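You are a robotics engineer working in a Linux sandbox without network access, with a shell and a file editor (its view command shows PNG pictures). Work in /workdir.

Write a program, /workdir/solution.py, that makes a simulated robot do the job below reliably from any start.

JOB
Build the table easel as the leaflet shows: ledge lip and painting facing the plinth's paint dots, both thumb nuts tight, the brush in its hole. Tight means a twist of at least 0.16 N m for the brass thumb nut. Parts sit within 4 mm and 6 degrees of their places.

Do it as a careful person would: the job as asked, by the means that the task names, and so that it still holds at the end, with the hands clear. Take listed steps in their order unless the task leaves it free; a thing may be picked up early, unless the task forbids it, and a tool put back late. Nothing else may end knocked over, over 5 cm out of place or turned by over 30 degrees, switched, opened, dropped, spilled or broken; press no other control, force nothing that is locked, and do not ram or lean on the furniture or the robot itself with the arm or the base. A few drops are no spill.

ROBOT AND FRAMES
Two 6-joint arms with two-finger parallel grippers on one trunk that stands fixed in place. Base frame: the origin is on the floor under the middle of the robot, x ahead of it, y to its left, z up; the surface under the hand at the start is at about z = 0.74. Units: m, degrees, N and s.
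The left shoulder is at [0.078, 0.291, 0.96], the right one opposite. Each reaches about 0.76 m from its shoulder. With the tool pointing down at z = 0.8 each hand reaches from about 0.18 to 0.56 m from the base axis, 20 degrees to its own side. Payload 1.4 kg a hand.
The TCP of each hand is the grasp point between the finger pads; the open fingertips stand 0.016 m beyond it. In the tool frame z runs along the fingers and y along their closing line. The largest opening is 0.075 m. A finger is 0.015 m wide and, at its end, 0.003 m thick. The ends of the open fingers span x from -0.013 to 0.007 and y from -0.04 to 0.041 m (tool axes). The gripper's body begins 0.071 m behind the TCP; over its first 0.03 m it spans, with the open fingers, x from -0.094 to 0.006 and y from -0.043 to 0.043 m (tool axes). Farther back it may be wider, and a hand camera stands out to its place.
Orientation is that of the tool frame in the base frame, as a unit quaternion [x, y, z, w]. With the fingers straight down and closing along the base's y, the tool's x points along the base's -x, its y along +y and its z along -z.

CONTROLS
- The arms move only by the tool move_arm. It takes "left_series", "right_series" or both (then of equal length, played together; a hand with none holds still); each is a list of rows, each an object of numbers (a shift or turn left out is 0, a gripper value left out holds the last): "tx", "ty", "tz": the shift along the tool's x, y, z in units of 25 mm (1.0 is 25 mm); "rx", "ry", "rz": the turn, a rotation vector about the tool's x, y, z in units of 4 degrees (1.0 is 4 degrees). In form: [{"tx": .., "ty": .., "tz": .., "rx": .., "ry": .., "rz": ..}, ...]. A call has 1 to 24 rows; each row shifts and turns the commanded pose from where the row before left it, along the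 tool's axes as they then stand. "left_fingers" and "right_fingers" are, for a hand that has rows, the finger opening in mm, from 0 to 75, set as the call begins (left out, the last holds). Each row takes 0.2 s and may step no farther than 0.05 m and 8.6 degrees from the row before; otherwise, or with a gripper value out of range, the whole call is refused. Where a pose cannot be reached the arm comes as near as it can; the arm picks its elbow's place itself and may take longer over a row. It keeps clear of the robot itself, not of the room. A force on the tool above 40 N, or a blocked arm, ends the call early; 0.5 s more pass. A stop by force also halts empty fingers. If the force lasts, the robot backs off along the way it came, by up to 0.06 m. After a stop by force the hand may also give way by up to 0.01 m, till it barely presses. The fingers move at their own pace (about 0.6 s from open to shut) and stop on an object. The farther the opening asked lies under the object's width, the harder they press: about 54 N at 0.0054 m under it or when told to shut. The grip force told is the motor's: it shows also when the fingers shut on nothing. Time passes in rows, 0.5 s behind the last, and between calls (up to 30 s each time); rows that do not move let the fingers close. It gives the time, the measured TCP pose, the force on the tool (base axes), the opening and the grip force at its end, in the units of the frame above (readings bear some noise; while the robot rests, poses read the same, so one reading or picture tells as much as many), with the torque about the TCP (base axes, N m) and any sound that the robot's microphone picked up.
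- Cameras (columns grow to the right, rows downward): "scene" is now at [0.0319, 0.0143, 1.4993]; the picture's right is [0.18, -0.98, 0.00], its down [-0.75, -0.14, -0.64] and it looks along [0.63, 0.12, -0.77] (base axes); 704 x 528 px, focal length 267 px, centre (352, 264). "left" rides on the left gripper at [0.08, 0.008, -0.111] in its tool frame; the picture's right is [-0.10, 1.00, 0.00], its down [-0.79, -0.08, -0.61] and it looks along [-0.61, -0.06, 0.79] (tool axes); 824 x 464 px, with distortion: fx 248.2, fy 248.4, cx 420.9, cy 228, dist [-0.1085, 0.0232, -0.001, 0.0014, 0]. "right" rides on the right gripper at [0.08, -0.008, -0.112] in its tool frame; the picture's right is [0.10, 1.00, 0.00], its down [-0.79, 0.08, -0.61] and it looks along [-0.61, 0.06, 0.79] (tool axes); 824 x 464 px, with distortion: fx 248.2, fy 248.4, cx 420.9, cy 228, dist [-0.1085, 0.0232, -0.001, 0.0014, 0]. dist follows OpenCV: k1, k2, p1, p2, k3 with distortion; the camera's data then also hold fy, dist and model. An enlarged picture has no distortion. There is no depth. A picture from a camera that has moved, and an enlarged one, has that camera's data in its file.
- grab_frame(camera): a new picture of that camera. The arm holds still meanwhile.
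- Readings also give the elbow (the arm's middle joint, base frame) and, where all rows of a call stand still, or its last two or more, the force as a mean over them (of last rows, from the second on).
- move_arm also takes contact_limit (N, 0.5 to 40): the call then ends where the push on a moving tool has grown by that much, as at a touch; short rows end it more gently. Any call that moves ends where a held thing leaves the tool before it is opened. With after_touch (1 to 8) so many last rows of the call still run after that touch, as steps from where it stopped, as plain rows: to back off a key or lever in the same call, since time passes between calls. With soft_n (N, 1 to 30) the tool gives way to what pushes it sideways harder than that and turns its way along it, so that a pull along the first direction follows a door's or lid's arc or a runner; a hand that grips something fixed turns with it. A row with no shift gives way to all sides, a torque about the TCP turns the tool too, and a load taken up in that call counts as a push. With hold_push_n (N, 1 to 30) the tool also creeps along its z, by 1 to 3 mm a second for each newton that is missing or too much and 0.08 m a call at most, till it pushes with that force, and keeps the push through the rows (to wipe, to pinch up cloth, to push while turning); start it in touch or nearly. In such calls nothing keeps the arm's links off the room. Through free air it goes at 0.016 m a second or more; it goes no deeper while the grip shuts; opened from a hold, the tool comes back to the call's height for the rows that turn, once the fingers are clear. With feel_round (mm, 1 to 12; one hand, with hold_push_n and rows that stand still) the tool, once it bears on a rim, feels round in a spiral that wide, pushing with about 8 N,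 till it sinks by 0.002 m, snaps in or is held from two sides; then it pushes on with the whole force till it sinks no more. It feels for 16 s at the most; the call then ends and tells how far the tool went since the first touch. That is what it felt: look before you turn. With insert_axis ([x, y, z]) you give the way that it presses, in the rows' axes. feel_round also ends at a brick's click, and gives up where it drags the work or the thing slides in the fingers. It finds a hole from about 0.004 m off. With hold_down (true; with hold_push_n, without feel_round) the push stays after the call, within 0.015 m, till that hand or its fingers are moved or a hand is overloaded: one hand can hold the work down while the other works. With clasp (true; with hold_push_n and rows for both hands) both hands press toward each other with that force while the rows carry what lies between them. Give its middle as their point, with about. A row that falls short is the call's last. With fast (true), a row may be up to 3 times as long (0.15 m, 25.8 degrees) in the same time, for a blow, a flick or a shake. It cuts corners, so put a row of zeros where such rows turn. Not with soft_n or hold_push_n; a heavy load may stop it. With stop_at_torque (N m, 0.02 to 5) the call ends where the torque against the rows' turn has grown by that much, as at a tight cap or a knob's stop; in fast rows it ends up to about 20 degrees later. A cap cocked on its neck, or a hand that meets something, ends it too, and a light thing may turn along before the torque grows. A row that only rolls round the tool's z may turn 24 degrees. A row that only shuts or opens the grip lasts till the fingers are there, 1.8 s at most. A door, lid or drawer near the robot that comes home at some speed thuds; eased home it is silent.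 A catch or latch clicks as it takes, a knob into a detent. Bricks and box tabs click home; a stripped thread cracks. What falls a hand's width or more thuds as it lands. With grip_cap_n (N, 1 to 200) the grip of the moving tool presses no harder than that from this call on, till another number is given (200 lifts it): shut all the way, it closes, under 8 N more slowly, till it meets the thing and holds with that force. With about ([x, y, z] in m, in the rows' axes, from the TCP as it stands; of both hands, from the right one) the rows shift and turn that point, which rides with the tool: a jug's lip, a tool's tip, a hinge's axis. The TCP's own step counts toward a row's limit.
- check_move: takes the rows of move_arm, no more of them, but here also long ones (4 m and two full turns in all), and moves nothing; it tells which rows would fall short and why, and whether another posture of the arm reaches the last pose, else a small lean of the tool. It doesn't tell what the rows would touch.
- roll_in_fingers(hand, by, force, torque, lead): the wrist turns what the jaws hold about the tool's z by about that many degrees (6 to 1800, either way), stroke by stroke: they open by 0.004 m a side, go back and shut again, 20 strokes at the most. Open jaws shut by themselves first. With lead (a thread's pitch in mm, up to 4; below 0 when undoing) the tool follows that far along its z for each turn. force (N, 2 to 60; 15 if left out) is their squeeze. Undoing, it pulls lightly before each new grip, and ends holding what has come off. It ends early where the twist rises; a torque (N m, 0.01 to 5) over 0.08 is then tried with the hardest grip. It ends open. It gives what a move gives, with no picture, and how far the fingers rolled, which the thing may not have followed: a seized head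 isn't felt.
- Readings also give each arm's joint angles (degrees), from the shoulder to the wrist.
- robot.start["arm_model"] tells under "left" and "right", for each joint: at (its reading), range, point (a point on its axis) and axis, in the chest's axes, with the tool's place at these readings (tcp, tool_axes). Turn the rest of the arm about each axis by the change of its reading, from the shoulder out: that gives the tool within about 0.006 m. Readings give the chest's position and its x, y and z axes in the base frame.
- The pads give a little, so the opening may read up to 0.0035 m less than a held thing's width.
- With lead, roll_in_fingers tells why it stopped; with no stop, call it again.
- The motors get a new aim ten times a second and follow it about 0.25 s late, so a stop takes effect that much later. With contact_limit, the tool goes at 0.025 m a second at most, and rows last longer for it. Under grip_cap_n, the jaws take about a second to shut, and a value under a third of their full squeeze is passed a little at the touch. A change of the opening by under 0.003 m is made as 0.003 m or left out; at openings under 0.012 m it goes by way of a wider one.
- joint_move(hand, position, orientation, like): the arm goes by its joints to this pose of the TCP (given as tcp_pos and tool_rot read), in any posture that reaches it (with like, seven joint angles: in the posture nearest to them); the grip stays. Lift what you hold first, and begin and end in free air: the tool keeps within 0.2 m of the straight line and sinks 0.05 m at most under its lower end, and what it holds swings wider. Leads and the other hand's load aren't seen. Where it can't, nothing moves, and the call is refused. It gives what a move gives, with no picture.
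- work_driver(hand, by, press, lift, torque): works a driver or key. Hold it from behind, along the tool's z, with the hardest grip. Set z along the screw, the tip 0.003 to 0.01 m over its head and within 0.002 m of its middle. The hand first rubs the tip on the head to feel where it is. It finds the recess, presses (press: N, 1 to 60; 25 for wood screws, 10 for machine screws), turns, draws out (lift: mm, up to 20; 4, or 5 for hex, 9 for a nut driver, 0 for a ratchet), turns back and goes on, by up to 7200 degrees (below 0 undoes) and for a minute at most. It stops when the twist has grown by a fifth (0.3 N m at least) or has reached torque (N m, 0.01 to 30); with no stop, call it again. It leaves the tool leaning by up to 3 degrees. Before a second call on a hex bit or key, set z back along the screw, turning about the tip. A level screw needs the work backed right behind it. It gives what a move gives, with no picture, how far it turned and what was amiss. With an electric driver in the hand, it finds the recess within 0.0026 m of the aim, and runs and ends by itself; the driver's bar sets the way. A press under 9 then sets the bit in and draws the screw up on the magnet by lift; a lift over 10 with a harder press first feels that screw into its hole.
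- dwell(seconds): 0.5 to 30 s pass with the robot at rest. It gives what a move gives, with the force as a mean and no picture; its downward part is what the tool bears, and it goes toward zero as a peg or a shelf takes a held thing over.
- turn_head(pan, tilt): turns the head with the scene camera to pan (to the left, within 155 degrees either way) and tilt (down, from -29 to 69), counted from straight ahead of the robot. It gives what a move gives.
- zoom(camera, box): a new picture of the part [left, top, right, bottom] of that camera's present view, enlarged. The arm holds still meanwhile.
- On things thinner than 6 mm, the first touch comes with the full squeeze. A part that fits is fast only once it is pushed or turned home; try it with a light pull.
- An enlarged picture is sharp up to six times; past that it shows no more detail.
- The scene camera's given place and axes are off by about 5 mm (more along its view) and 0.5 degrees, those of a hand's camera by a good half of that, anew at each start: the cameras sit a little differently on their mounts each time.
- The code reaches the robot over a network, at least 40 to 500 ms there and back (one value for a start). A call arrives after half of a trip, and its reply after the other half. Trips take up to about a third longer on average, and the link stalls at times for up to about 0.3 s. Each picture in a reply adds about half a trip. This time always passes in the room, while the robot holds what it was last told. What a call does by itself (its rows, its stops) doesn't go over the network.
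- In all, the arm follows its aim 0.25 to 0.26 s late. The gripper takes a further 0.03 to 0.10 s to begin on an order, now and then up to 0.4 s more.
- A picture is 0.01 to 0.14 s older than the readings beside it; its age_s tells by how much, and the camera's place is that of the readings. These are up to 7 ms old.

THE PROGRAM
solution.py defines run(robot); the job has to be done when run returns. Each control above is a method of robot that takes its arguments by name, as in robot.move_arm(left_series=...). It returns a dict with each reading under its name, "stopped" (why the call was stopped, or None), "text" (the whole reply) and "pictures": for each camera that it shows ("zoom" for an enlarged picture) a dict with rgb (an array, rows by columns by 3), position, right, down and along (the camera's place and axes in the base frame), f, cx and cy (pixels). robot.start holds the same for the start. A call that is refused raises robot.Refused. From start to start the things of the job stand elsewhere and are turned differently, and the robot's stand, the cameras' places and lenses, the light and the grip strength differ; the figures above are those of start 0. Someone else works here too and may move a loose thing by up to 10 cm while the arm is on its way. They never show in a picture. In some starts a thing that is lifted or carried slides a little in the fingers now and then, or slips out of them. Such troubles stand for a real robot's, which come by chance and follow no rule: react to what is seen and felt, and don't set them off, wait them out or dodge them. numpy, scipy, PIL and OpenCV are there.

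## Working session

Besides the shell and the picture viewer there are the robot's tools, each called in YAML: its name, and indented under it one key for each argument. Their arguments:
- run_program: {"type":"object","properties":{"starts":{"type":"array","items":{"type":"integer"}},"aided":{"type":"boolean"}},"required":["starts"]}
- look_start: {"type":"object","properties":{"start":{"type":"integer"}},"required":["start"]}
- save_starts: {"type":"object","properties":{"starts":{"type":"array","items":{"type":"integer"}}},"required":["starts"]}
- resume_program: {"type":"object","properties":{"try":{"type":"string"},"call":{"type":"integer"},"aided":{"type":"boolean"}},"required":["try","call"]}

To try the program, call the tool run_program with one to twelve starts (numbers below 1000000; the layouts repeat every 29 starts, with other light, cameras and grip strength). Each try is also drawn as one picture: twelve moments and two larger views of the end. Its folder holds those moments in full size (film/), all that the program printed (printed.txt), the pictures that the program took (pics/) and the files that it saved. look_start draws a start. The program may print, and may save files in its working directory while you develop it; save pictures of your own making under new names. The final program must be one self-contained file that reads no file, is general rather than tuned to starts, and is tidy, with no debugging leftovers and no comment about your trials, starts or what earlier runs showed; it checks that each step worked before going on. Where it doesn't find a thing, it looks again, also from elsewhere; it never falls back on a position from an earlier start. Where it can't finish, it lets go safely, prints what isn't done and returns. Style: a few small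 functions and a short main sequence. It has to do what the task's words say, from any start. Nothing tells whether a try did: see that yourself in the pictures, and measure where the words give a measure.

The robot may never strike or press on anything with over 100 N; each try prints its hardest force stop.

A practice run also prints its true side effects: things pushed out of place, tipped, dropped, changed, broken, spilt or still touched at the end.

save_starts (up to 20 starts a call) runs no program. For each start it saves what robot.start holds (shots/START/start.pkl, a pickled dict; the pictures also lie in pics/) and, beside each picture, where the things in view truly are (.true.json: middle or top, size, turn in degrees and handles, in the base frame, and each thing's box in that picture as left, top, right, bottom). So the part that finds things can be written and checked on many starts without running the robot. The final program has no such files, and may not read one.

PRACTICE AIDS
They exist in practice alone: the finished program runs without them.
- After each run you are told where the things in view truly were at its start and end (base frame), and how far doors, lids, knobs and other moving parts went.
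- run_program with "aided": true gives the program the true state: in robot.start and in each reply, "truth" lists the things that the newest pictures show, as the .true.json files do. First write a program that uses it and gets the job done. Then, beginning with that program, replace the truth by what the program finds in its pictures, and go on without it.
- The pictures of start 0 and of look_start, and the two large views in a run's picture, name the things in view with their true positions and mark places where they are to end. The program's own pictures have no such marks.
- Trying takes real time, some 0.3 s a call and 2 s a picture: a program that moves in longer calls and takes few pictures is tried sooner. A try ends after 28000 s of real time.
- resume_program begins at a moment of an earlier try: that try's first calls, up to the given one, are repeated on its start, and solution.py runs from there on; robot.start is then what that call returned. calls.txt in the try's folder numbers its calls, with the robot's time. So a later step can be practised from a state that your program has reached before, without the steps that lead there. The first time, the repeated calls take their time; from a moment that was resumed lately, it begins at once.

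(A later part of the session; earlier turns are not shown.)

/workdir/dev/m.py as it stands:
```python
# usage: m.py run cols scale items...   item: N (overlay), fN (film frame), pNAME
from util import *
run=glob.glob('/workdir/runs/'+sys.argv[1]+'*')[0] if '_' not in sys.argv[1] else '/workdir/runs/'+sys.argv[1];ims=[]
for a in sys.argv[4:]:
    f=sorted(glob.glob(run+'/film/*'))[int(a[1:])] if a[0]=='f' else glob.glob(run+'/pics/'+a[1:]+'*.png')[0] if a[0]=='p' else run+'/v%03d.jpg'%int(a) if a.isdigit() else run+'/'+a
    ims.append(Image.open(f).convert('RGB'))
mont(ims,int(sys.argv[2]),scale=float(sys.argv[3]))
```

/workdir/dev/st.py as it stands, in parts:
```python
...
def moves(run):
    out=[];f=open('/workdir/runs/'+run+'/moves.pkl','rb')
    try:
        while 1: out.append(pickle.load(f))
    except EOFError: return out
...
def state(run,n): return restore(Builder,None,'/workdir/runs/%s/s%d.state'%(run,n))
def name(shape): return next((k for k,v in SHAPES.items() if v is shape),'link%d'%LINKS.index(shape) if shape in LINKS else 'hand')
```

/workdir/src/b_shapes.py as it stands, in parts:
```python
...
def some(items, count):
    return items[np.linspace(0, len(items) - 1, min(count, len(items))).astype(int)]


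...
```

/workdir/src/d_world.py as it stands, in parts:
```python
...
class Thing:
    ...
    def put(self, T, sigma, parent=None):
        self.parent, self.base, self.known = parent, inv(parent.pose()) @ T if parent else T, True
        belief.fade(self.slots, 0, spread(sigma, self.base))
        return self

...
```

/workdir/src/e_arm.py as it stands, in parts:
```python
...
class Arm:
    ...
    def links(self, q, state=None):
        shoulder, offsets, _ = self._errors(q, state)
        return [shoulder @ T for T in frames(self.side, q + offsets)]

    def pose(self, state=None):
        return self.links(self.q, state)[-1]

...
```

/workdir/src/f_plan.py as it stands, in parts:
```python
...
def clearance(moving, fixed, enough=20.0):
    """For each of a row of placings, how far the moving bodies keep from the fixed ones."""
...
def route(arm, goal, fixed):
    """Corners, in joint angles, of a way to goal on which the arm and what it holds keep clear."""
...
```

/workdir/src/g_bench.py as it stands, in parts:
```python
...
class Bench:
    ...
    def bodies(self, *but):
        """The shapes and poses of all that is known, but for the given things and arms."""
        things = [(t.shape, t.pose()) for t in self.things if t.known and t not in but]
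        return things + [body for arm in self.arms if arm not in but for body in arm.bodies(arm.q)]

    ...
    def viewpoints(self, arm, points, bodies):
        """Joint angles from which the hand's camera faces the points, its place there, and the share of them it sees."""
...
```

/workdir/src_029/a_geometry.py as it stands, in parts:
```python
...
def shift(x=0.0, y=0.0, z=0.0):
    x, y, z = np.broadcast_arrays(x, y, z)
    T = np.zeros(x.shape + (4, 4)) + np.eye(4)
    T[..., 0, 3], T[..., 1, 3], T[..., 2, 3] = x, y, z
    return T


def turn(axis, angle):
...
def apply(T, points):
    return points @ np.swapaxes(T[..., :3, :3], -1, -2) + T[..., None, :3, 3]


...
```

```bash
cd /workdir; sed -n '/STEP 4/,$p' runs/043_start156/log.txt | grep -v "obs plinth" | cut -c1-170 | head -120
```

```text
[80 150s] STEP 4 fit ['upright'] cpu 28
[80 150s]   choose upright [270.9 -108.9 763.9] 85.0 2.5 right tilt 74 skew 0
[80 150s]   choose upright [270.9 -108.9 763.9] -85.0 2.5 right tilt 74 skew 0
[80 150s]   choose upright [331.1 -108.2 763.5] 85.0 0.8 right tilt 65 skew 0
[80 150s]   choose upright [331.1 -108.2 763.5] -85.0 0.8 right tilt 65 skew 0
[80 150s]   choose upright [331.1 -108.2 763.5] 85.0 0.8 right tilt 65 skew 0
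[83 157s]   obs upright right v40 OK 0.91 [1.7 -0.6 -0.2 -0.3 -1.0 -0.1] -> [332.0 -108.8 763.2]
[85 160s]   obs upright right v41 OK 1.00 [-0.5 0.4 0.4 -0.2 -0.5 0.2] -> [331.9 -108.7 763.1]
[86 162s]   settle 0 [0.2 0.9 1.1] [-0.2 0.2 -0.2] droop [0.8 1.4 1.3 0.0 0.0 0.0]
[89 165s]   obs upright right v42 OK 1.00 [0.1 -0.1 1.4 -1.0 -0.8 0.1] -> [331.6 -109.3 799.3]
[89 165s] PICKED upright right w 15.1 [-0.1 4.3 20.8]
[93 175s]   obs upright right v44 OK 0.92 [-0.2 0.4 -0.0 -0.2 0.1 0.2] -> [397.0 279.8 882.3]
[94 180s]   watch left True [294.7 506.6 932.3]
[97 180s]   obs upright right v45 OK 0.95 [-0.1 0.2 -0.0 0.4 0.2 -0.0] -> [398.7 278.8 879.6]
[97 180s]   obs upright left v46 OK 0.91 [-0.0 0.1 -0.1 0.7 -0.3 -0.0] -> [398.7 278.8 879.7]
[97 180s]   obs upright scene v47 OK 0.95 [-0.1 0.3 0.6 0.4 0.1 -0.7] -> [398.6 279.2 880.3]
[97 180s]   inspect upright 3 [1.3 0.4 31.3] [-0.4 -0.3 -0.4]
[103 194s]   settle 5 [0.5 1.2 1.4] [0.1 -0.1 -0.1] droop [-0.2 1.9 6.2 0.7 -0.3 0.2]
[106 194s]   obs upright right v48 OK 0.95 [0.0 0.0 -0.0 -0.0 0.2 0.3] -> [397.5 280.4 874.7]
[106 194s]   obs upright left v49 OK 0.99 [0.4 -0.1 0.2 -0.1 -0.2 0.1] -> [397.7 280.3 874.9]
[106 194s]   obs upright scene v50 OK 0.96 [0.0 -0.2 -0.1 -0.1 0.0 -0.5] -> [397.8 280.1 874.7]
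[106 194s]   inspect upright 3 [0.6 0.6 25.7] [-0.0 -0.0 -0.1]
[107 197s]   press [10] {} -> [0.4 -0.0 16.9] [-0.3 0.2 0.1] [2.2, 1.1, 2.6]
[108 203s]   rub [16.9 4.0] -> [-1.2 -1.6 14.9] [0.5 0.5 -0.0] [3.3, 3.5, 0.4]
[109 204s]   press [10] {} -> [0.9 -2.3 10.3] [0.3 0.6 -0.2] [0.7, 0.2, 0.1]
[112 204s]   obs upright right v51 OK 0.87 [-0.3 0.0 -0.0 0.1 0.2 0.2] -> [396.5 278.0 859.7]
[112 204s]   obs upright left v52 OK 0.97 [-0.1 0.1 0.0 0.1 -0.1 0.2] -> [396.5 278.1 859.7]
[112 204s]   obs upright scene v53 OK 0.94 [-0.8 1.1 -0.2 -0.1 0.0 -0.4] -> [396.2 279.0 859.5]
[112 204s]   inspect upright 3 [0.6 -0.1 10.5] [0.1 0.7 -0.1]
[113 208s]   press [-2.0 0.0 0.0] {} -> [0.4 -0.6 0.2] [0.3 0.3 -0.0] [0.7, -0.1, 0.8]
[119 213s]   obs upright left v54 OK 0.99 [0.3 0.2 0.0 0.2 -0.2 0.3] -> [397.1 279.0 849.0]
[119 213s]   obs upright right v55 OK 0.93 [0.8 -0.7 -0.1 -0.1 0.2 0.1] -> [397.2 278.9 849.0]
[119 213s]   obs upright scene v56 OK 0.82 [-0.1 0.1 0.1 -0.2 -0.1 -0.7] -> [397.1 279.0 848.9]
[119 213s]   inspect upright 3 [0.6 0.4 -0.1] [-0.1 0.2 -0.0]
[119 213s] SEATED upright [25.3 85.2 82.9] [-0.3 -0.2 -0.1 -0.1 0.2 -0.0]
[119 213s] STEP 5 fit ['upright', 2] cpu 33
[119 213s]   choose upright [271.8 -109.1 763.9] -85.0 2.4 right tilt 65 skew 0
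[124 227s]   obs upright right v57 OK 0.85 [1.2 -0.2 -0.5 -0.4 -0.8 -0.2] -> [272.5 -109.4 763.4]
[126 229s]   obs upright right v58 OK 1.00 [-0.9 0.2 0.6 -0.2 -0.5 0.2] -> [272.2 -109.3 763.4]
[130 238s]   settle 3 [-1.4 0.6 -0.2] [-0.1 0.1 -0.1] droop [2.3 -0.4 2.0 -0.1 -0.2 -0.3]
[133 241s]   obs upright right v59 OK 1.00 [0.5 -0.1 1.6 -0.7 -0.9 -0.8] -> [272.4 -109.1 800.4]
[133 241s] PICKED upright right w 15.1 [0.1 2.7 21.1]
[136 248s]   obs upright right v61 FAIL 0.45 [1.5 -0.4 -0.2 -1.1 -0.2 0.0] -> [394.3 105.9 881.0]
[136 248s]   obs upright right v61 OK 0.86 [13.5 -0.4 0.0 -1.1 -23.5 0.3] -> [403.4 105.7 883.8]
[136 248s]   watch left False [162.8 405.9 1096.7]
[137 248s]   obs upright right v62 OK 0.87 [4.5 -0.3 -2.5 -0.0 -0.3 -0.2] -> [404.8 105.4 882.9]
[137 248s]   inspect upright 1 [47.1 -6.4 41.5] [-22.1 1.9 0.2]
[140 255s]   settle 2 [0.1 0.5 0.3] [-0.0 0.2 -0.3] droop [1.6 0.2 0.9 0.1 -0.1 -0.2]
[141 255s]   obs upright right v63 OK 0.90 [2.4 -0.1 -0.7 -0.1 0.7 -0.0] -> [396.7 109.1 874.4]
[141 255s]   inspect upright 1 [-0.4 0.2 25.4] [0.3 0.2 0.2]
[142 258s]   press [10] {} -> [2.1 -0.6 24.4] [-0.8 0.3 0.2] [-0.7, 1.7, 7.2]
[143 263s]   rub [24.4 4.0] -> [-1.6 3.0 25.9] [0.0 -0.2 0.6] [2.5, 2.5, 2.7]
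[144 266s]   press [10] {} -> [0.7 1.2 24.6] [-0.3 0.1 0.3] [-0.2, 1.2, 6.8]
[145 266s]   obs upright right v64 OK 0.94 [2.2 0.1 -0.9 -0.1 0.8 0.4] -> [396.3 110.8 873.8]
[145 266s]   inspect upright 1 [-0.3 2.4 24.8] [-0.1 0.0 0.6]
[147 270s]   settle 2 [-0.4 0.3 0.6] [-0.1 -0.1 -0.1] droop [2.1 -0.7 0.3 0.1 -0.1 -0.3]
[148 270s]   obs upright right v65 OK 0.92 [1.7 0.0 -1.0 0.0 0.4 -0.0] -> [396.6 108.8 874.3]
[148 270s]   inspect upright 1 [-0.4 0.4 25.3] [0.0 -0.0 0.1]
[149 273s]   press [10] {} -> [1.2 0.7 24.4] [-0.7 -0.3 0.1] [-1.6, 0.4, 7.7]
[150 279s]   rub [24.4 4.0] -> [-0.5 2.4 25.4] [-0.2 -0.2 0.3] [1.3, 3.9, 2.9]
[151 281s]   press [10] {} -> [1.9 0.9 24.2] [-0.9 -0.0 0.1] [-0.5, 2.2, 7.7]
[152 281s]   obs upright right v66 OK 0.95 [1.4 0.0 -0.8 0.1 0.5 -0.1] -> [397.3 109.5 873.4]
[152 281s]   inspect upright 1 [1.5 1.2 24.4] [-0.6 -0.0 0.2]
[153 284s]   settle 1 [-0.3 -0.0 0.4] [0.1 -0.3 -0.1] droop [2.3 -0.7 0.1 0.2 0.1 -0.3]
[154 284s]   obs upright right v67 OK 0.92 [1.3 0.0 -0.4 0.0 0.5 -0.0] -> [396.9 108.2 874.1]
[154 284s]   inspect upright 1 [0.1 -0.5 25.1] [-0.2 0.1 -0.0]
[155 287s]   press [10] {} -> [1.3 -0.3 24.4] [-0.5 -0.0 0.4] [-0.8, 1.5, 8.9]
[156 292s]   rub [24.4 5.0] -> [0.6 1.8 25.2] [-0.2 -0.4 0.2] [0.6, 2.6, 2.9]
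[157 294s]   press [10] {} -> [3.4 0.8 24.2] [-0.8 -0.3 0.0] [-1.3, 2.1, 8.7]
[158 294s]   obs upright right v68 OK 0.95 [0.9 0.0 -0.9 0.1 0.2 0.0] -> [399.1 108.7 873.2]
[158 294s]   inspect upright 1 [3.2 0.7 24.2] [-0.6 -0.3 0.1]
[161 301s]   settle 3 [0.4 0.3 0.1] [0.0 -0.0 -0.1] droop [0.9 -0.6 -0.1 0.3 0.0 -0.2]
[162 301s]   obs upright right v69 OK 0.89 [1.1 0.0 -0.4 0.0 0.3 -0.1] -> [397.6 108.7 873.9]
[162 301s]   inspect upright 1 [0.5 0.0 24.9] [0.0 0.1 -0.1]
[163 304s]   press [10] {} -> [1.2 -0.4 23.9] [-0.7 -0.1 0.1] [-0.5, 2.2, 8.1]
[164 310s]   rub [23.9 6.0] -> [0.1 2.4 24.9] [-0.2 -0.1 0.0] [1.8, 3.7, 3.2]
[165 312s]   press [10] {} -> [2.9 1.0 23.9] [-1.0 -0.3 -0.0] [-0.3, 2.0, 8.7]
[166 312s]   obs upright right v70 OK 0.90 [0.8 0.0 -0.8 0.1 0.4 0.1] -> [398.1 109.5 873.4]
[166 312s]   inspect upright 1 [2.3 1.7 24.4] [-0.7 -0.4 0.1]
[171 323s]   settle 5 [-0.1 1.7 0.1] [-0.2 -0.1 0.1] droop [2.5 -1.4 0.0 -0.0 0.0 -0.3]
[172 323s]   obs upright right v71 OK 0.89 [0.8 0.0 -0.6 0.1 0.1 0.0] -> [397.0 110.3 873.8]
[172 323s]   inspect upright 1 [-0.3 2.2 24.8] [-0.0 -0.3 0.0]
[174 328s]   settle 2 [-0.1 -0.4 -0.0] [-0.0 0.1 -0.3] droop [2.2 -1.7 0.1 -0.0 -0.2 -0.4]
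[175 328s]   obs upright right v72 OK 0.91 [0.7 0.0 -0.3 0.1 0.0 -0.0] -> [397.1 108.2 873.8]
[175 328s]   inspect upright 1 [-0.7 -0.5 24.8] [0.1 0.2 0.2]
[176 330s]   press [10] {} -> [0.4 -0.6 23.7] [-0.9 0.2 0.3] [-0.9, 1.7, 8.1]
[177 336s]   rub [23.7 4.0] -> [-0.2 0.8 25.0] [-0.1 -0.1 0.1] [1.2, 2.2, 1.6]
[178 338s]   press [10] {} -> [1.9 -0.2 23.6] [-0.7 0.1 -0.1] [-0.9, 0.9, 7.5]
[179 338s]   obs upright right v73 OK 0.94 [0.5 -0.0 -0.5 0.1 0.2 -0.0] -> [398.7 108.3 873.1]
[179 338s]   inspect upright 1 [2.2 -0.3 24.1] [-0.5 0.0 -0.1]
[182 345s]   settle 3 [0.3 -0.4 0.1] [0.0 -0.2 -0.1] droop [1.4 -0.4 -0.2 0.2 0.2 -0.2]
[183 345s]   obs upright right v74 OK 0.89 [0.6 -0.0 -0.4 0.1 0.0 -0.0] -> [397.6 108.3 873.7]
[183 345s]   inspect upright 1 [0.0 -0.4 24.7] [-0.1 0.1 -0.0]
[184 348s]   press [10] {} -> [0.7 0.1 23.7] [-0.6 0.1 0.3] [-0.9, 1.0, 8.5]
[185 353s]   rub [23.7 8.0] -> [-3.8 5.7 24.6] [0.5 -0.7 0.5] [1.4, 2.9, 3.3]
[186 355s]   press [10] {} -> [-1.2 4.2 23.8] [-0.1 -0.6 0.4] [-1.2, 2.3, 8.2]
[187 355s]   obs upright right v75 OK 0.89 [0.5 0.0 -0.6 0.0 0.3 -0.0] -> [396.5 111.7 873.2]
[187 355s]   inspect upright 1 [-1.1 4.4 24.2] [0.0 -0.7 0.4]
[187 355s] TROUBLE the upright does not go in ['run', 'attempt', 'fit', 'insert', 'enter']
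[189 357s] TROUBLE there is no room to set the upright down ['run', 'attempt', 'recover', 'set_down']
[190 357s] TROUBLE there is no room to set the upright down ['run', 'attempt', 'recover', 'set_down']
[191 357s] TROUBLE there is no room to set the upright down ['run', 'attempt', 'recover', 'set_down']
[192 357s] TROUBLE there is no room to set the upright down ['run', 'attempt', 'recover', 'set_down']
[193 357s] TROUBLE there is no room to set the upright down ['run', 'attempt', 'recover', 'set_down']
[194 357s] TROUBLE there is no room to set the upright down ['run', 'attempt', 'recover', 'set_down']
[194 357s] TROUBLE there is no room to set the upright down ['<module>', 'run', 'main', 'run', 'attempt']
[194 357s] STEP 6 recover [] cpu 39
[195 357s] TROUBLE there is no room to set the upright down ['run', 'attempt', 'recover', 'set_down']
[199 369s]   obs upright right v84 OK 1.00 [0.7 1.5 -0.3 -0.2 0.2 -0.2] -> [569.7 -217.7 790.5]
[203 377s] SETDOWN upright [572.3 -217.5 748.0 88.8 -17.4 -17.4]
[203 377s] STEP 7 clear_away [] cpu 40
[204 383s] END cpu 40
```

View /workdir/runs/043_start156/film.png

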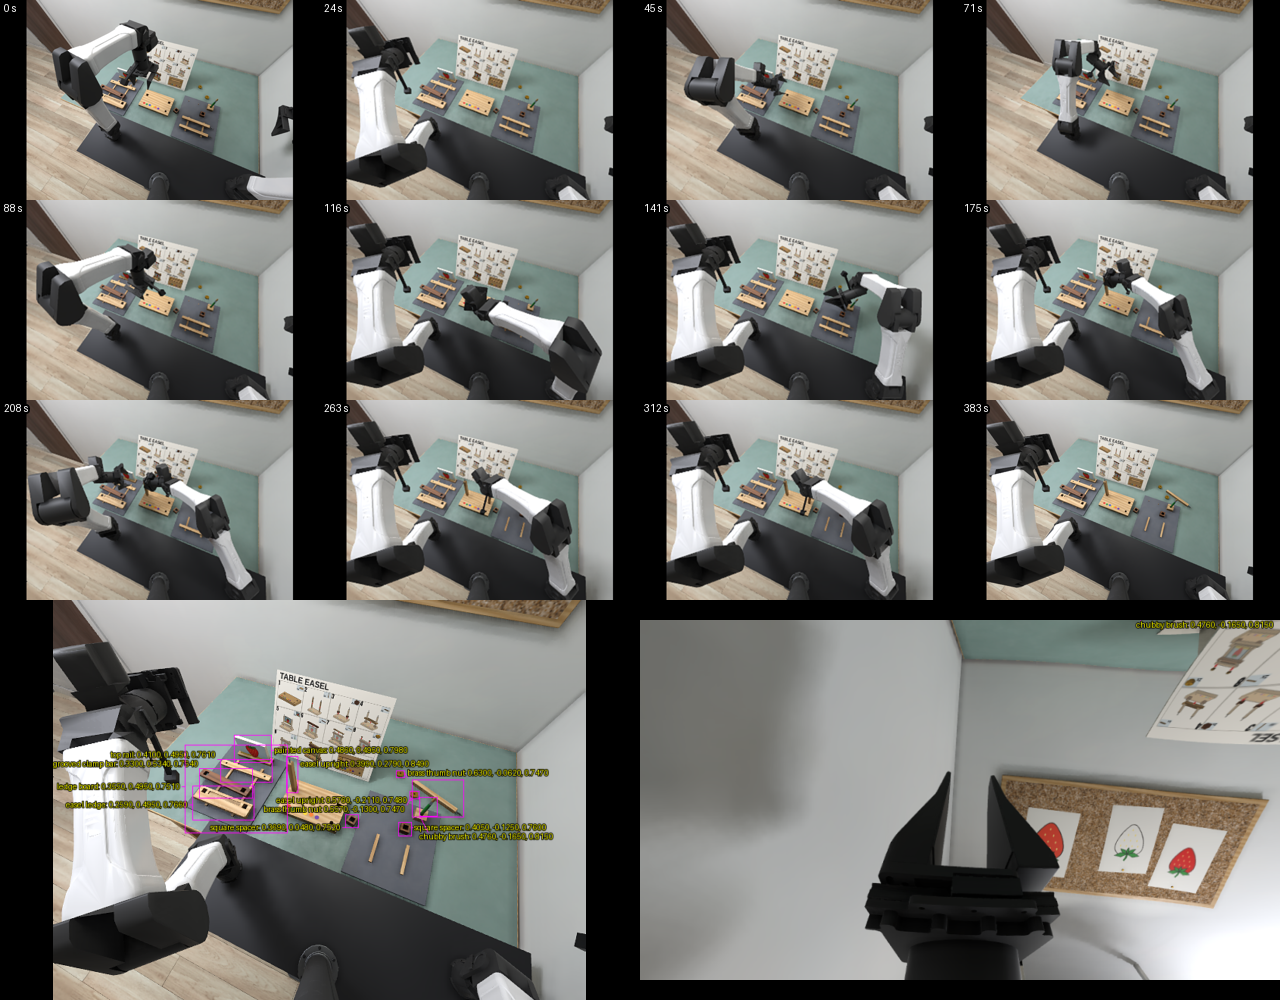

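```bash
cd /workdir/dev; cat st.py | cut -c1-250; cat > /tmp/w1.py <<'EOF'
from st import *
b=state('043_start156',5); M=moves('043_start156')
L,R=b.arms
for m in M:
    if 119<m['call']<=137: print(m['call'],m['arm'],m['by'],m['q'].round())
m=[m for m in M if m['arm']=='right' and m['call']<=136][-1]; R.q=m['q']
m=[m for m in M if m['arm']=='left' and m['call']<=136][-1]; L.q=m['q']
t=[t for t in b.parts if t.kind=='upright' and t.seat is None][0]
R.held=t.put(shift(403.4,105.7,883.8)@turn('y',-22),np.zeros(6),R);R.opening=16
thing=t
foot = apply(thing.pose(), some(thing.shape.points[thing.shape.points[:, 2] < thing.shape.low[2] + 3], 8))
sides = apply(thing.pose(), 1.04 * some(thing.shape.points[thing.shape.points[:, 2] < thing.shape.low[2] + 40], 24))
pts=np.vstack([foot - [0, 0, 5], foot - [0, 0, 12], sides])
for i in range(4):
    q,e,s=b.viewpoints(L,pts,b.bodies(L)); print(len(q),q.round()[:5],s[:5])
    for j in q[:6]:
        try: route(L,j,b.bodies(L)); print('ok',end=' ')
        except NoWay: print('no',end=' ')
EOF
export OMP_NUM_THREADS=1 OPENBLAS_NUM_THREADS=1; cp /tmp/w1.py w1.py; python3 w1.py
```

```text
# helpers: load src + restore a state offline
import sys,os,glob,pickle
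sys.path.insert(0,'/workdir/dev')
os.chdir('/tmp')
exec(''.join(open(f).read() for f in sorted(glob.glob('/workdir/src/*.py'))))
def moves(run):
    out=[];f=open('/workdir/runs/'+run+'/moves.pkl','rb')
    try:
        while 1: out.append(pickle.load(f))
    except EOFError: return out
def fits(run):
    out=[];f=open('/workdir/runs/'+run+'/fits.pkl','rb')
    try:
        while 1: out.append(pickle.load(f))
    except EOFError: return out
def state(run,n): return restore(Builder,None,'/workdir/runs/%s/s%d.state'%(run,n))
def name(shape): return next((k for k,v in SHAPES.items() if v is shape),'link%d'%LINKS.index(shape) if shape in LINKS else 'hand')
120 left ['_drop', 'travel', 'follow'] [-42.0 -39.0 119.0 34.0 85.0 -6.0]
123 right ['_drop', 'travel', 'follow'] [14.0 7.0 149.0 16.0 66.0 106.0]
125 right ['pick', 'line', 'follow'] [16.0 15.0 151.0 5.0 67.0 109.0]
127 right ['pick', 'line', 'follow'] [17.0 20.0 152.0 -1.0 67.0 110.0]
128 right ['pick', '_s', 'settle'] [18.0 20.0 151.0 -1.0 67.0 110.0]
129 right ['pick', '_s', 'settle'] [17.0 21.0 151.0 -1.0 67.0 110.0]
130 right ['pick', '_s', 'settle'] [17.0 21.0 152.0 -2.0 67.0 110.0]
132 right ['pick', 'line', 'follow'] [17.0 11.0 149.0 11.0 67.0 110.0]
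135 right ['_drop', 'travel', 'follow'] [65.0 36.0 89.0 13.0 146.0 45.0]
5 [[-7.0 24.0 71.0 78.0 61.0 82.0]
 [11.0 40.0 72.0 57.0 62.0 -65.0]
 [-14.0 -7.0 116.0 68.0 61.0 57.0]
 [-2.0 44.0 57.0 77.0 50.0 -93.0]
 [-9.0 47.0 56.0 76.0 57.0 -33.0]] [0.6 0.8 0.7 0.8 0.7]
ok ok ok ok ok 2 [[-18.0 -3.0 117.0 59.0 51.0 -33.0]
 [-22.0 1.0 117.0 61.0 39.0 47.0]] [0.7 0.7]
ok ok 3 [[-14.0 1.0 107.0 52.0 57.0 103.0]
 [-3.0 2.0 92.0 68.0 73.0 8.0]
 [13.0 43.0 60.0 70.0 79.0 108.0]] [0.6 0.7 0.6]
ok ok ok 1 [[-0.0 22.0 79.0 63.0 61.0 -44.0]] [0.6]
ok 
```

```bash
cd /workdir; awk -F'[][ ]' '{ if (($2>95 && $2<125) || ($2>240 && $2<305)) print }' runs/043_start159/log.txt | grep -v "obs plinth\|obs upright" | cut -c1-200 | head -70
```

```text
[96 187s] SETDOWN spacer [242.1 175.3 751.5 0.0 0.0 79.3]
[96 187s]   choose nut [281.9 7.1 748.8] None 0.0 left tilt 0 skew 0
[99 194s]   obs nut left v44 OK 0.81 [-1.4 0.1 0.4 -1.2 0.3 -0.1] -> [281.0 7.3 749.0]
[101 196s]   obs nut left v45 OK 0.82 [0.7 0.3 0.1 -0.4 0.1 -0.0] -> [281.1 7.4 749.2]
[103 200s]   settle 1 [1.1 -0.0 -1.5] [-0.1 -0.2 -0.1] droop [-0.3 -0.1 1.1 -0.1 0.1 -0.0]
[106 204s]   obs nut left v46 OK 0.79 [-0.3 0.4 -0.6 -0.6 0.8 -0.0] -> [280.7 8.2 782.2]
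[106 204s] PICKED nut left w 26.2 [0.7 -0.2 10.3]
[107 208s]    REPLY move_arm stopped in row 4 (left hand): the held thing left the tool; the commanded pose is now the  {} [('left', [37.0, 30.9, 0.0, 98.6, 45.5, 88.4, 59.2], [-0.4, -0.1, -1.3])]
[107 208s] TROUBLE the left arm stopped in row 4 (left hand): the held thing left the tool; the commanded pose is now the measured one ['_drop', 'follow', '_t', 'trace', 'send', 'call']
[120 232s] PLINTH [349.7 42.2 766.0 0.0 0.0 1.0]
[120 232s] STEP 4 fit ['upright'] cpu 35
[120 232s]   choose upright [386.1 -262.5 763.9] 85.0 2.2 right tilt 74 skew 0
[120 232s]   choose upright [386.1 -262.5 763.9] -85.0 2.0 right tilt 74 skew 0
[120 232s]   choose upright [325.7 -261.7 763.8] 85.0 0.8 right tilt 65 skew 0
[120 232s]   choose upright [325.7 -261.7 763.8] -85.0 0.8 right tilt 65 skew 0
[120 232s]   choose upright [325.7 -261.7 763.8] 85.0 0.8 right tilt 65 skew 0
[241 424s]   press [103.7 0.0 0.0] {} -> [0.2 0.4 102.3] [-0.0 -0.2 0.1] [0.6, -1.2, 0.1]
[242 426s]   press [87.3 0.0 0.0] {} -> [0.4 -0.1 86.0] [-0.1 -0.1 -0.0] [0.2, 0.6, 0.6]
[243 429s]   press [71.0 0.0 0.0] {} -> [0.4 -0.3 69.1] [0.1 -0.2 -0.1] [-0.4, -0.2, 0.8]
[249 434s]   obs spacer left v105 OK 0.95 [0.1 1.3 -1.6 0.1 0.2 -0.3] -> [376.3 -41.5 777.0]
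[249 434s]   obs spacer right v106 OK 0.93 [0.8 -1.1 0.2 -0.0 0.4 -0.0] -> [376.4 -41.6 776.8]
[249 434s]   obs spacer scene v107 OK 0.94 [0.6 -0.9 0.9 0.2 0.4 0.1] -> [377.0 -42.2 777.4]
[249 434s]   inspect spacer 3 [0.6 0.0 -0.6] [0.0 -0.2 -0.3]
[249 434s] SEATED spacer [25.6 -85.0 11.4] [-0.6 -0.0 -0.6 0.0 -0.2 -0.3]
[249 434s] STEP 7 fit ['spacer', 2] cpu 50
[249 434s]   choose spacer [242.1 175.3 751.5] 85.0 5.0 left tilt 14 skew 0
[252 446s]    REPLY move_arm None {'the left forearm leant on something, up to 17 N': ''} [('left', [27.4, 21.7, 0.0, 118.3, 45.3, 85.3, 17.5], [-2.9, -0.5, 5.8])]
[253 446s]   obs spacer left v108 OK 0.85 [-1.9 2.2 0.7 -0.6 1.6 -0.2] -> [241.2 176.7 751.9]
[254 449s]    REPLY move_arm None {'the left forearm leant on something, up to 28 N': ''} [('left', [27.1, 21.1, 0.0, 121.6, 41.0, 84.7, 17.2], [-10.5, 3.3, 18.7])]
[255 449s]   obs spacer left v109 OK 0.51 [-1.4 1.5 -1.6 0.1 -0.1 0.0] -> [241.1 176.8 751.5]
[255 449s]   search spacer left v109 0.78 [235.8 178.0 750.2 1.5 8.5 78.6]
[255 449s]   choose spacer [235.8 178.0 750.2] 85.0 5.1 left tilt 14 skew 0
[256 452s]    REPLY move_arm None {'the left forearm leant on something, up to 30 N': ''} [('left', [27.1, 21.1, 0.0, 121.6, 41.0, 84.6, 17.3], [-11.5, 4.0, 15.9])]
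[257 456s]    REPLY move_arm None {'left hand out of reach, approached as far as the arm can': "row 16 (row 16: the arm would meet the robot's body; short by 0.003 m and 3.0 degrees)", 'the left forea
[258 456s]   obs spacer left v110 OK 0.80 [4.9 -3.5 1.8 3.9 -2.8 -0.8] -> [239.0 175.2 750.8]
[260 459s]   obs spacer left v111 OK 0.65 [3.1 -1.6 2.2 1.3 0.3 0.5] -> [239.9 174.6 751.1]
[262 463s]   settle 1 [-7.8 7.5 0.6] [0.9 0.0 -4.8] droop [-5.8 3.7 -3.3 0.0 0.0 0.0]
[264 466s] TROUBLE the spacer was not gripped ['attempt', 'fit', 'pick', 'pick']
[266 468s]   search spacer left v112 1.00 [232.1 176.6 755.1 72.5 64.4 63.1]
[267 468s]   search spacer left v113 0.84 [232.2 176.4 755.3 73.3 64.1 63.3]
[267 468s]   choose spacer [232.2 176.4 755.3] 85.0 3.6 left tilt 74 skew 0
[270 479s]    REPLY move_arm None {'the left forearm leant on something, up to 16 N': ''} [('left', [24.6, 18.9, 0.0, 123.1, 40.6, 83.6, 23.3], [-1.9, 0.7, 7.0])]
[271 479s]   obs spacer left v114 OK 0.85 [-1.1 2.2 0.2 0.1 0.4 -0.2] -> [231.4 178.3 755.6]
[272 482s]    REPLY move_arm None {'the left forearm leant on something, up to 15 N': ''} [('left', [24.4, 25.4, 0.0, 131.2, 38.5, 83.4, 23.8], [0.4, 1.6, 0.8])]
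[273 482s]   obs spacer left v115 OK 0.77 [1.3 1.3 -0.9 0.4 -0.5 -1.4] -> [231.9 178.9 755.5]
[274 485s]    REPLY move_arm None {'the left forearm leant on something, up to 5 N': ''} [('left', [24.9, 29.0, 0.0, 132.7, 33.7, 83.9, 23.0], [-0.4, 2.3, 1.3])]
[275 487s]   settle 1 [-23.1 12.2 -5.9] [1.3 0.2 -5.2] droop [-19.7 9.0 -7.3 0.0 0.0 0.0]
[278 491s]   obs spacer left v116 FAIL 0.00 [0.0 0.0 0.0 0.0 -0.0 0.0] -> [210.9 199.3 785.8]
[278 491s]   obs spacer left v116 FAIL 0.00 [0.0 0.0 0.0 0.0 -0.0 0.0] -> [210.9 199.3 785.8]
[278 491s]   obs spacer left v116 FAIL 0.00 [0.0 0.0 0.0 0.0 -0.0 0.0] -> [210.9 199.3 785.8]
[278 491s] PICKED spacer left w 29.0 [0.0 1.2 -20.7]
[280 494s]    REPLY move_arm None {'left hand out of reach, approached as far as the arm can': "row 2 (row 2: the arm would meet the robot's body; short by 0.015 m and 0.0 degrees)"} [('left', [23.5, 
[280 494s] TROUBLE the left arm is out of reach, approached as far as the arm can ['_drop', 'follow', '_t', 'trace', 'send', 'call']
[284 509s]   obs spacer left v119 OK 0.77 [-1.1 -2.0 0.4 -1.5 -1.2 1.8] -> [488.3 -70.1 871.3]
[288 518s] SETDOWN spacer [484.6 -66.5 751.5 0.0 0.0 -20.8]
[288 518s]   choose spacer [484.6 -66.5 751.5] 85.0 2.5 left tilt 24 skew 0
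[292 529s]   obs spacer left v120 FAIL 0.20 [16.9 0.6 3.1 -0.2 -0.2 -0.1] -> [484.6 -66.5 751.5]
[292 529s]   search spacer left v120 0.80 [496.8 -95.2 753.9 -9.9 -6.0 62.8]
[292 529s]   choose spacer [496.8 -95.2 753.9] 85.0 2.5 left tilt 19 skew 0
[295 534s]   obs spacer left v121 OK 0.67 [0.5 -0.2 -1.5 1.8 3.5 -0.5] -> [497.1 -95.4 753.2]
[295 534s] TROUBLE out of reach of the left arm ['pick', 'pick', 'line', 'joints']
[295 534s]   choose spacer [497.1 -95.4 753.2] 85.0 5.2 right tilt 50 skew 0
[299 546s]   obs spacer right v122 OK 0.57 [0.7 2.8 -1.0 0.8 2.3 -0.4] -> [497.6 -94.0 752.7]
[299 546s]   search spacer right v122 0.87 [497.9 -91.3 751.8 0.1 -0.2 63.5]
[299 546s]   choose spacer [497.9 -91.3 751.8] 85.0 5.2 right tilt 50 skew 0
[302 551s]   obs spacer right v123 OK 0.86 [1.1 -2.7 -0.2 0.0 -0.1 -0.5] -> [499.1 -93.5 751.7]
[304 554s]   obs spacer right v124 OK 0.75 [-1.4 1.5 0.2 -0.1 -0.2 0.1] -> [498.2 -93.3 751.9]
```

```bash
cd /workdir/dev; cat > w1.py <<'EOF'
from st import *
b=state('043_start159',7); M=moves('043_start159')
L,R=b.arms
for m in M:
    if 249<m['call']<=280:
        if m['arm']=='left':
            bod=L.bodies(m['q'][None],50)
            print(m['call'],m['arm'],m['by'],m['q'].round(),m['aim'].round(),m['ft'],[(name(s),name(o),round(float(g),1)) for s,T in bod for o,P in b.bodies(*b.arms) for g in clearance([(s,T)],[(o,P)],40.) if g<25])
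for t in b.parts: print(t.kind,t.pose()[:3,3])
q=np.array([27.1, 21.1, 121.6, 41.0, 84.7, 17.2]); T=L.links(q)
for t in b.parts:
    if t.kind=='upright': 
        p=apply(t.pose(),np.array([[0,0,103.]])); print([apply(inv(F),p) for F in T])
EOF
export OMP_NUM_THREADS=1 OPENBLAS_NUM_THREADS=1; python3 w1.py; ls ../runs/043_start159/film; python3 m.py 043_start159 2 0.9 108 109 f4 f5
```

```text
252 left ['_drop', 'travel', 'follow'] [27.0 22.0 118.0 45.0 85.0 17.0] [27.0 26.0 120.0 49.0 86.0 17.0] [-2.9, -0.5, 5.8] [('link2', 'upright', 3.6), ('hand', 'upright', -5.5)]
254 left ['pick', 'line', 'follow'] [27.0 21.0 122.0 41.0 85.0 17.0] [26.0 29.0 125.0 42.0 85.0 17.0] [-10.5, 3.3, 18.7] [('link2', 'upright', 10.7), ('hand', 'upright', -5.9)]
257 left ['_drop', 'travel', 'follow'] [48.0 16.0 133.0 42.0 92.0 -47.0] [49.0 16.0 134.0 40.0 94.0 -51.0] [0.3, 0.2, 1.2] [('hand', 'deck', 1.4), ('hand', 'spacer', 22.2)]
259 left ['pick', 'line', 'follow'] [49.0 23.0 132.0 37.0 96.0 -46.0] [51.0 24.0 132.0 36.0 97.0 -50.0] [-0.4, 1.4, 2.1] [('link2', 'deck', 22.3), ('hand', 'plinth', 11.6), ('hand', 'deck', 10.3), ('hand', 'spacer', 2.5), ('hand', 'room', 24.3)]
261 left ['pick', 'line', 'follow'] [49.0 27.0 132.0 33.0 96.0 -46.0] [50.0 28.0 133.0 31.0 97.0 -50.0] [0.1, 0.9, 0.8] [('link2', 'deck', 24.0), ('hand', 'plinth', 5.0), ('hand', 'deck', 13.1), ('hand', 'spacer', 6.0), ('hand', 'room', 6.7)]
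262 left ['pick', '_s', 'settle'] [49.0 26.0 133.0 33.0 96.0 -46.0] [50.0 28.0 133.0 31.0 96.0 -49.0] [-0.4, 1.2, 3.1] [('link2', 'deck', 21.0), ('hand', 'plinth', 8.9), ('hand', 'deck', 8.8), ('hand', 'spacer', 0.3), ('hand', 'room', 6.7), ('hand', 'bar board', 23.0)]
265 left ['recover', 'withdraw', 'follow'] [49.0 18.0 130.0 45.0 96.0 -41.0] [50.0 17.0 130.0 45.0 96.0 -44.0] [0.3, 0.0, -0.3] [('hand', 'deck', 11.7)]
270 left ['_drop', 'travel', 'follow'] [25.0 19.0 123.0 41.0 84.0 23.0] [26.0 25.0 124.0 46.0 85.0 20.0] [-1.9, 0.7, 7.0] [('link2', 'upright', 15.7), ('hand', 'upright', -4.3)]
272 left ['pick', 'line', 'follow'] [24.0 25.0 131.0 39.0 83.0 24.0] [27.0 27.0 130.0 39.0 84.0 20.0] [0.4, 1.6, 0.8] [('hand', 'plinth', 19.7), ('hand', 'deck', 13.9), ('hand', 'ledge', 20.5), ('hand', 'upright', 22.9), ('hand', 'spacer', 4.9), ('hand', 'room', 22.6)]
274 left ['pick', 'line', 'follow'] [25.0 29.0 133.0 34.0 84.0 23.0] [27.0 31.0 130.0 34.0 85.0 20.0] [-0.4, 2.3, 1.3] [('link1', 'upright', 21.4), ('hand', 'plinth', 6.8), ('hand', 'deck', -3.0), ('hand', 'ledge', 6.6), ('hand', 'spacer', -4.2), ('hand', 'room', 2.0), ('hand', 'bar board', 10.3)]
275 left ['pick', '_s', 'settle'] [25.0 29.0 133.0 33.0 84.0 23.0] [27.0 31.0 131.0 33.0 85.0 20.0] [-1.0, 1.0, 2.3] [('link1', 'upright', 21.6), ('hand', 'plinth', 6.7), ('hand', 'deck', -4.2), ('hand', 'ledge', 5.9), ('hand', 'spacer', -4.0), ('hand', 'room', 0.9), ('hand', 'bar board', 10.4)]
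277 left ['pick', 'line', 'follow'] [24.0 19.0 139.0 37.0 83.0 27.0] [25.0 19.0 137.0 38.0 83.0 23.0] [-0.4, -0.5, -1.9] [('hand', 'deck', 20.9), ('hand', 'spacer', 19.0)]
280 left ['go', '_drop', 'follow'] [24.0 12.0 141.0 39.0 83.0 30.0] [24.0 12.0 141.0 39.0 83.0 30.0] [1.5, -1.2, -1.6] [('hand', 'deck', 13.7)]
canvas [539.2 341.3 797.8]
brush [526.8 -319.2 815.2]
clamp bar [417.5 309.4 763.9]
ledge [313.1 364.3 766.3]
rail [463.8 339.9 760.0]
upright [375.7 -41.9 850.1]
upright [373.9 127.8 849.1]
spacer [377.0 -42.2 777.4]
spacer [242.1 175.3 751.5]
nut [569.6 -292.0 748.4]
nut [339.8 36.0 825.5]
[array([[390.3, -157.2, 146.7]]), array([[-101.4, -157.2, 394.7]]), array([[-129.4, -157.2, 85.9]]), array([[-126.4, -184.8, -140.8]])]
[array([[316.1, -7.7, 115.7]]), array([[-36.4, -7.7, 347.3]]), array([[-49.3, -7.7, 92.7]]), array([[-89.8, -19.1, -147.1]])]
00_0s.png
01_47s.png
02_96s.png
03_156s.png
04_248s.png
05_396s.png
06_639s.png
07_792s.png
08_979s.png
09_1210s.png
10_1495s.png
11_1755s.png
```

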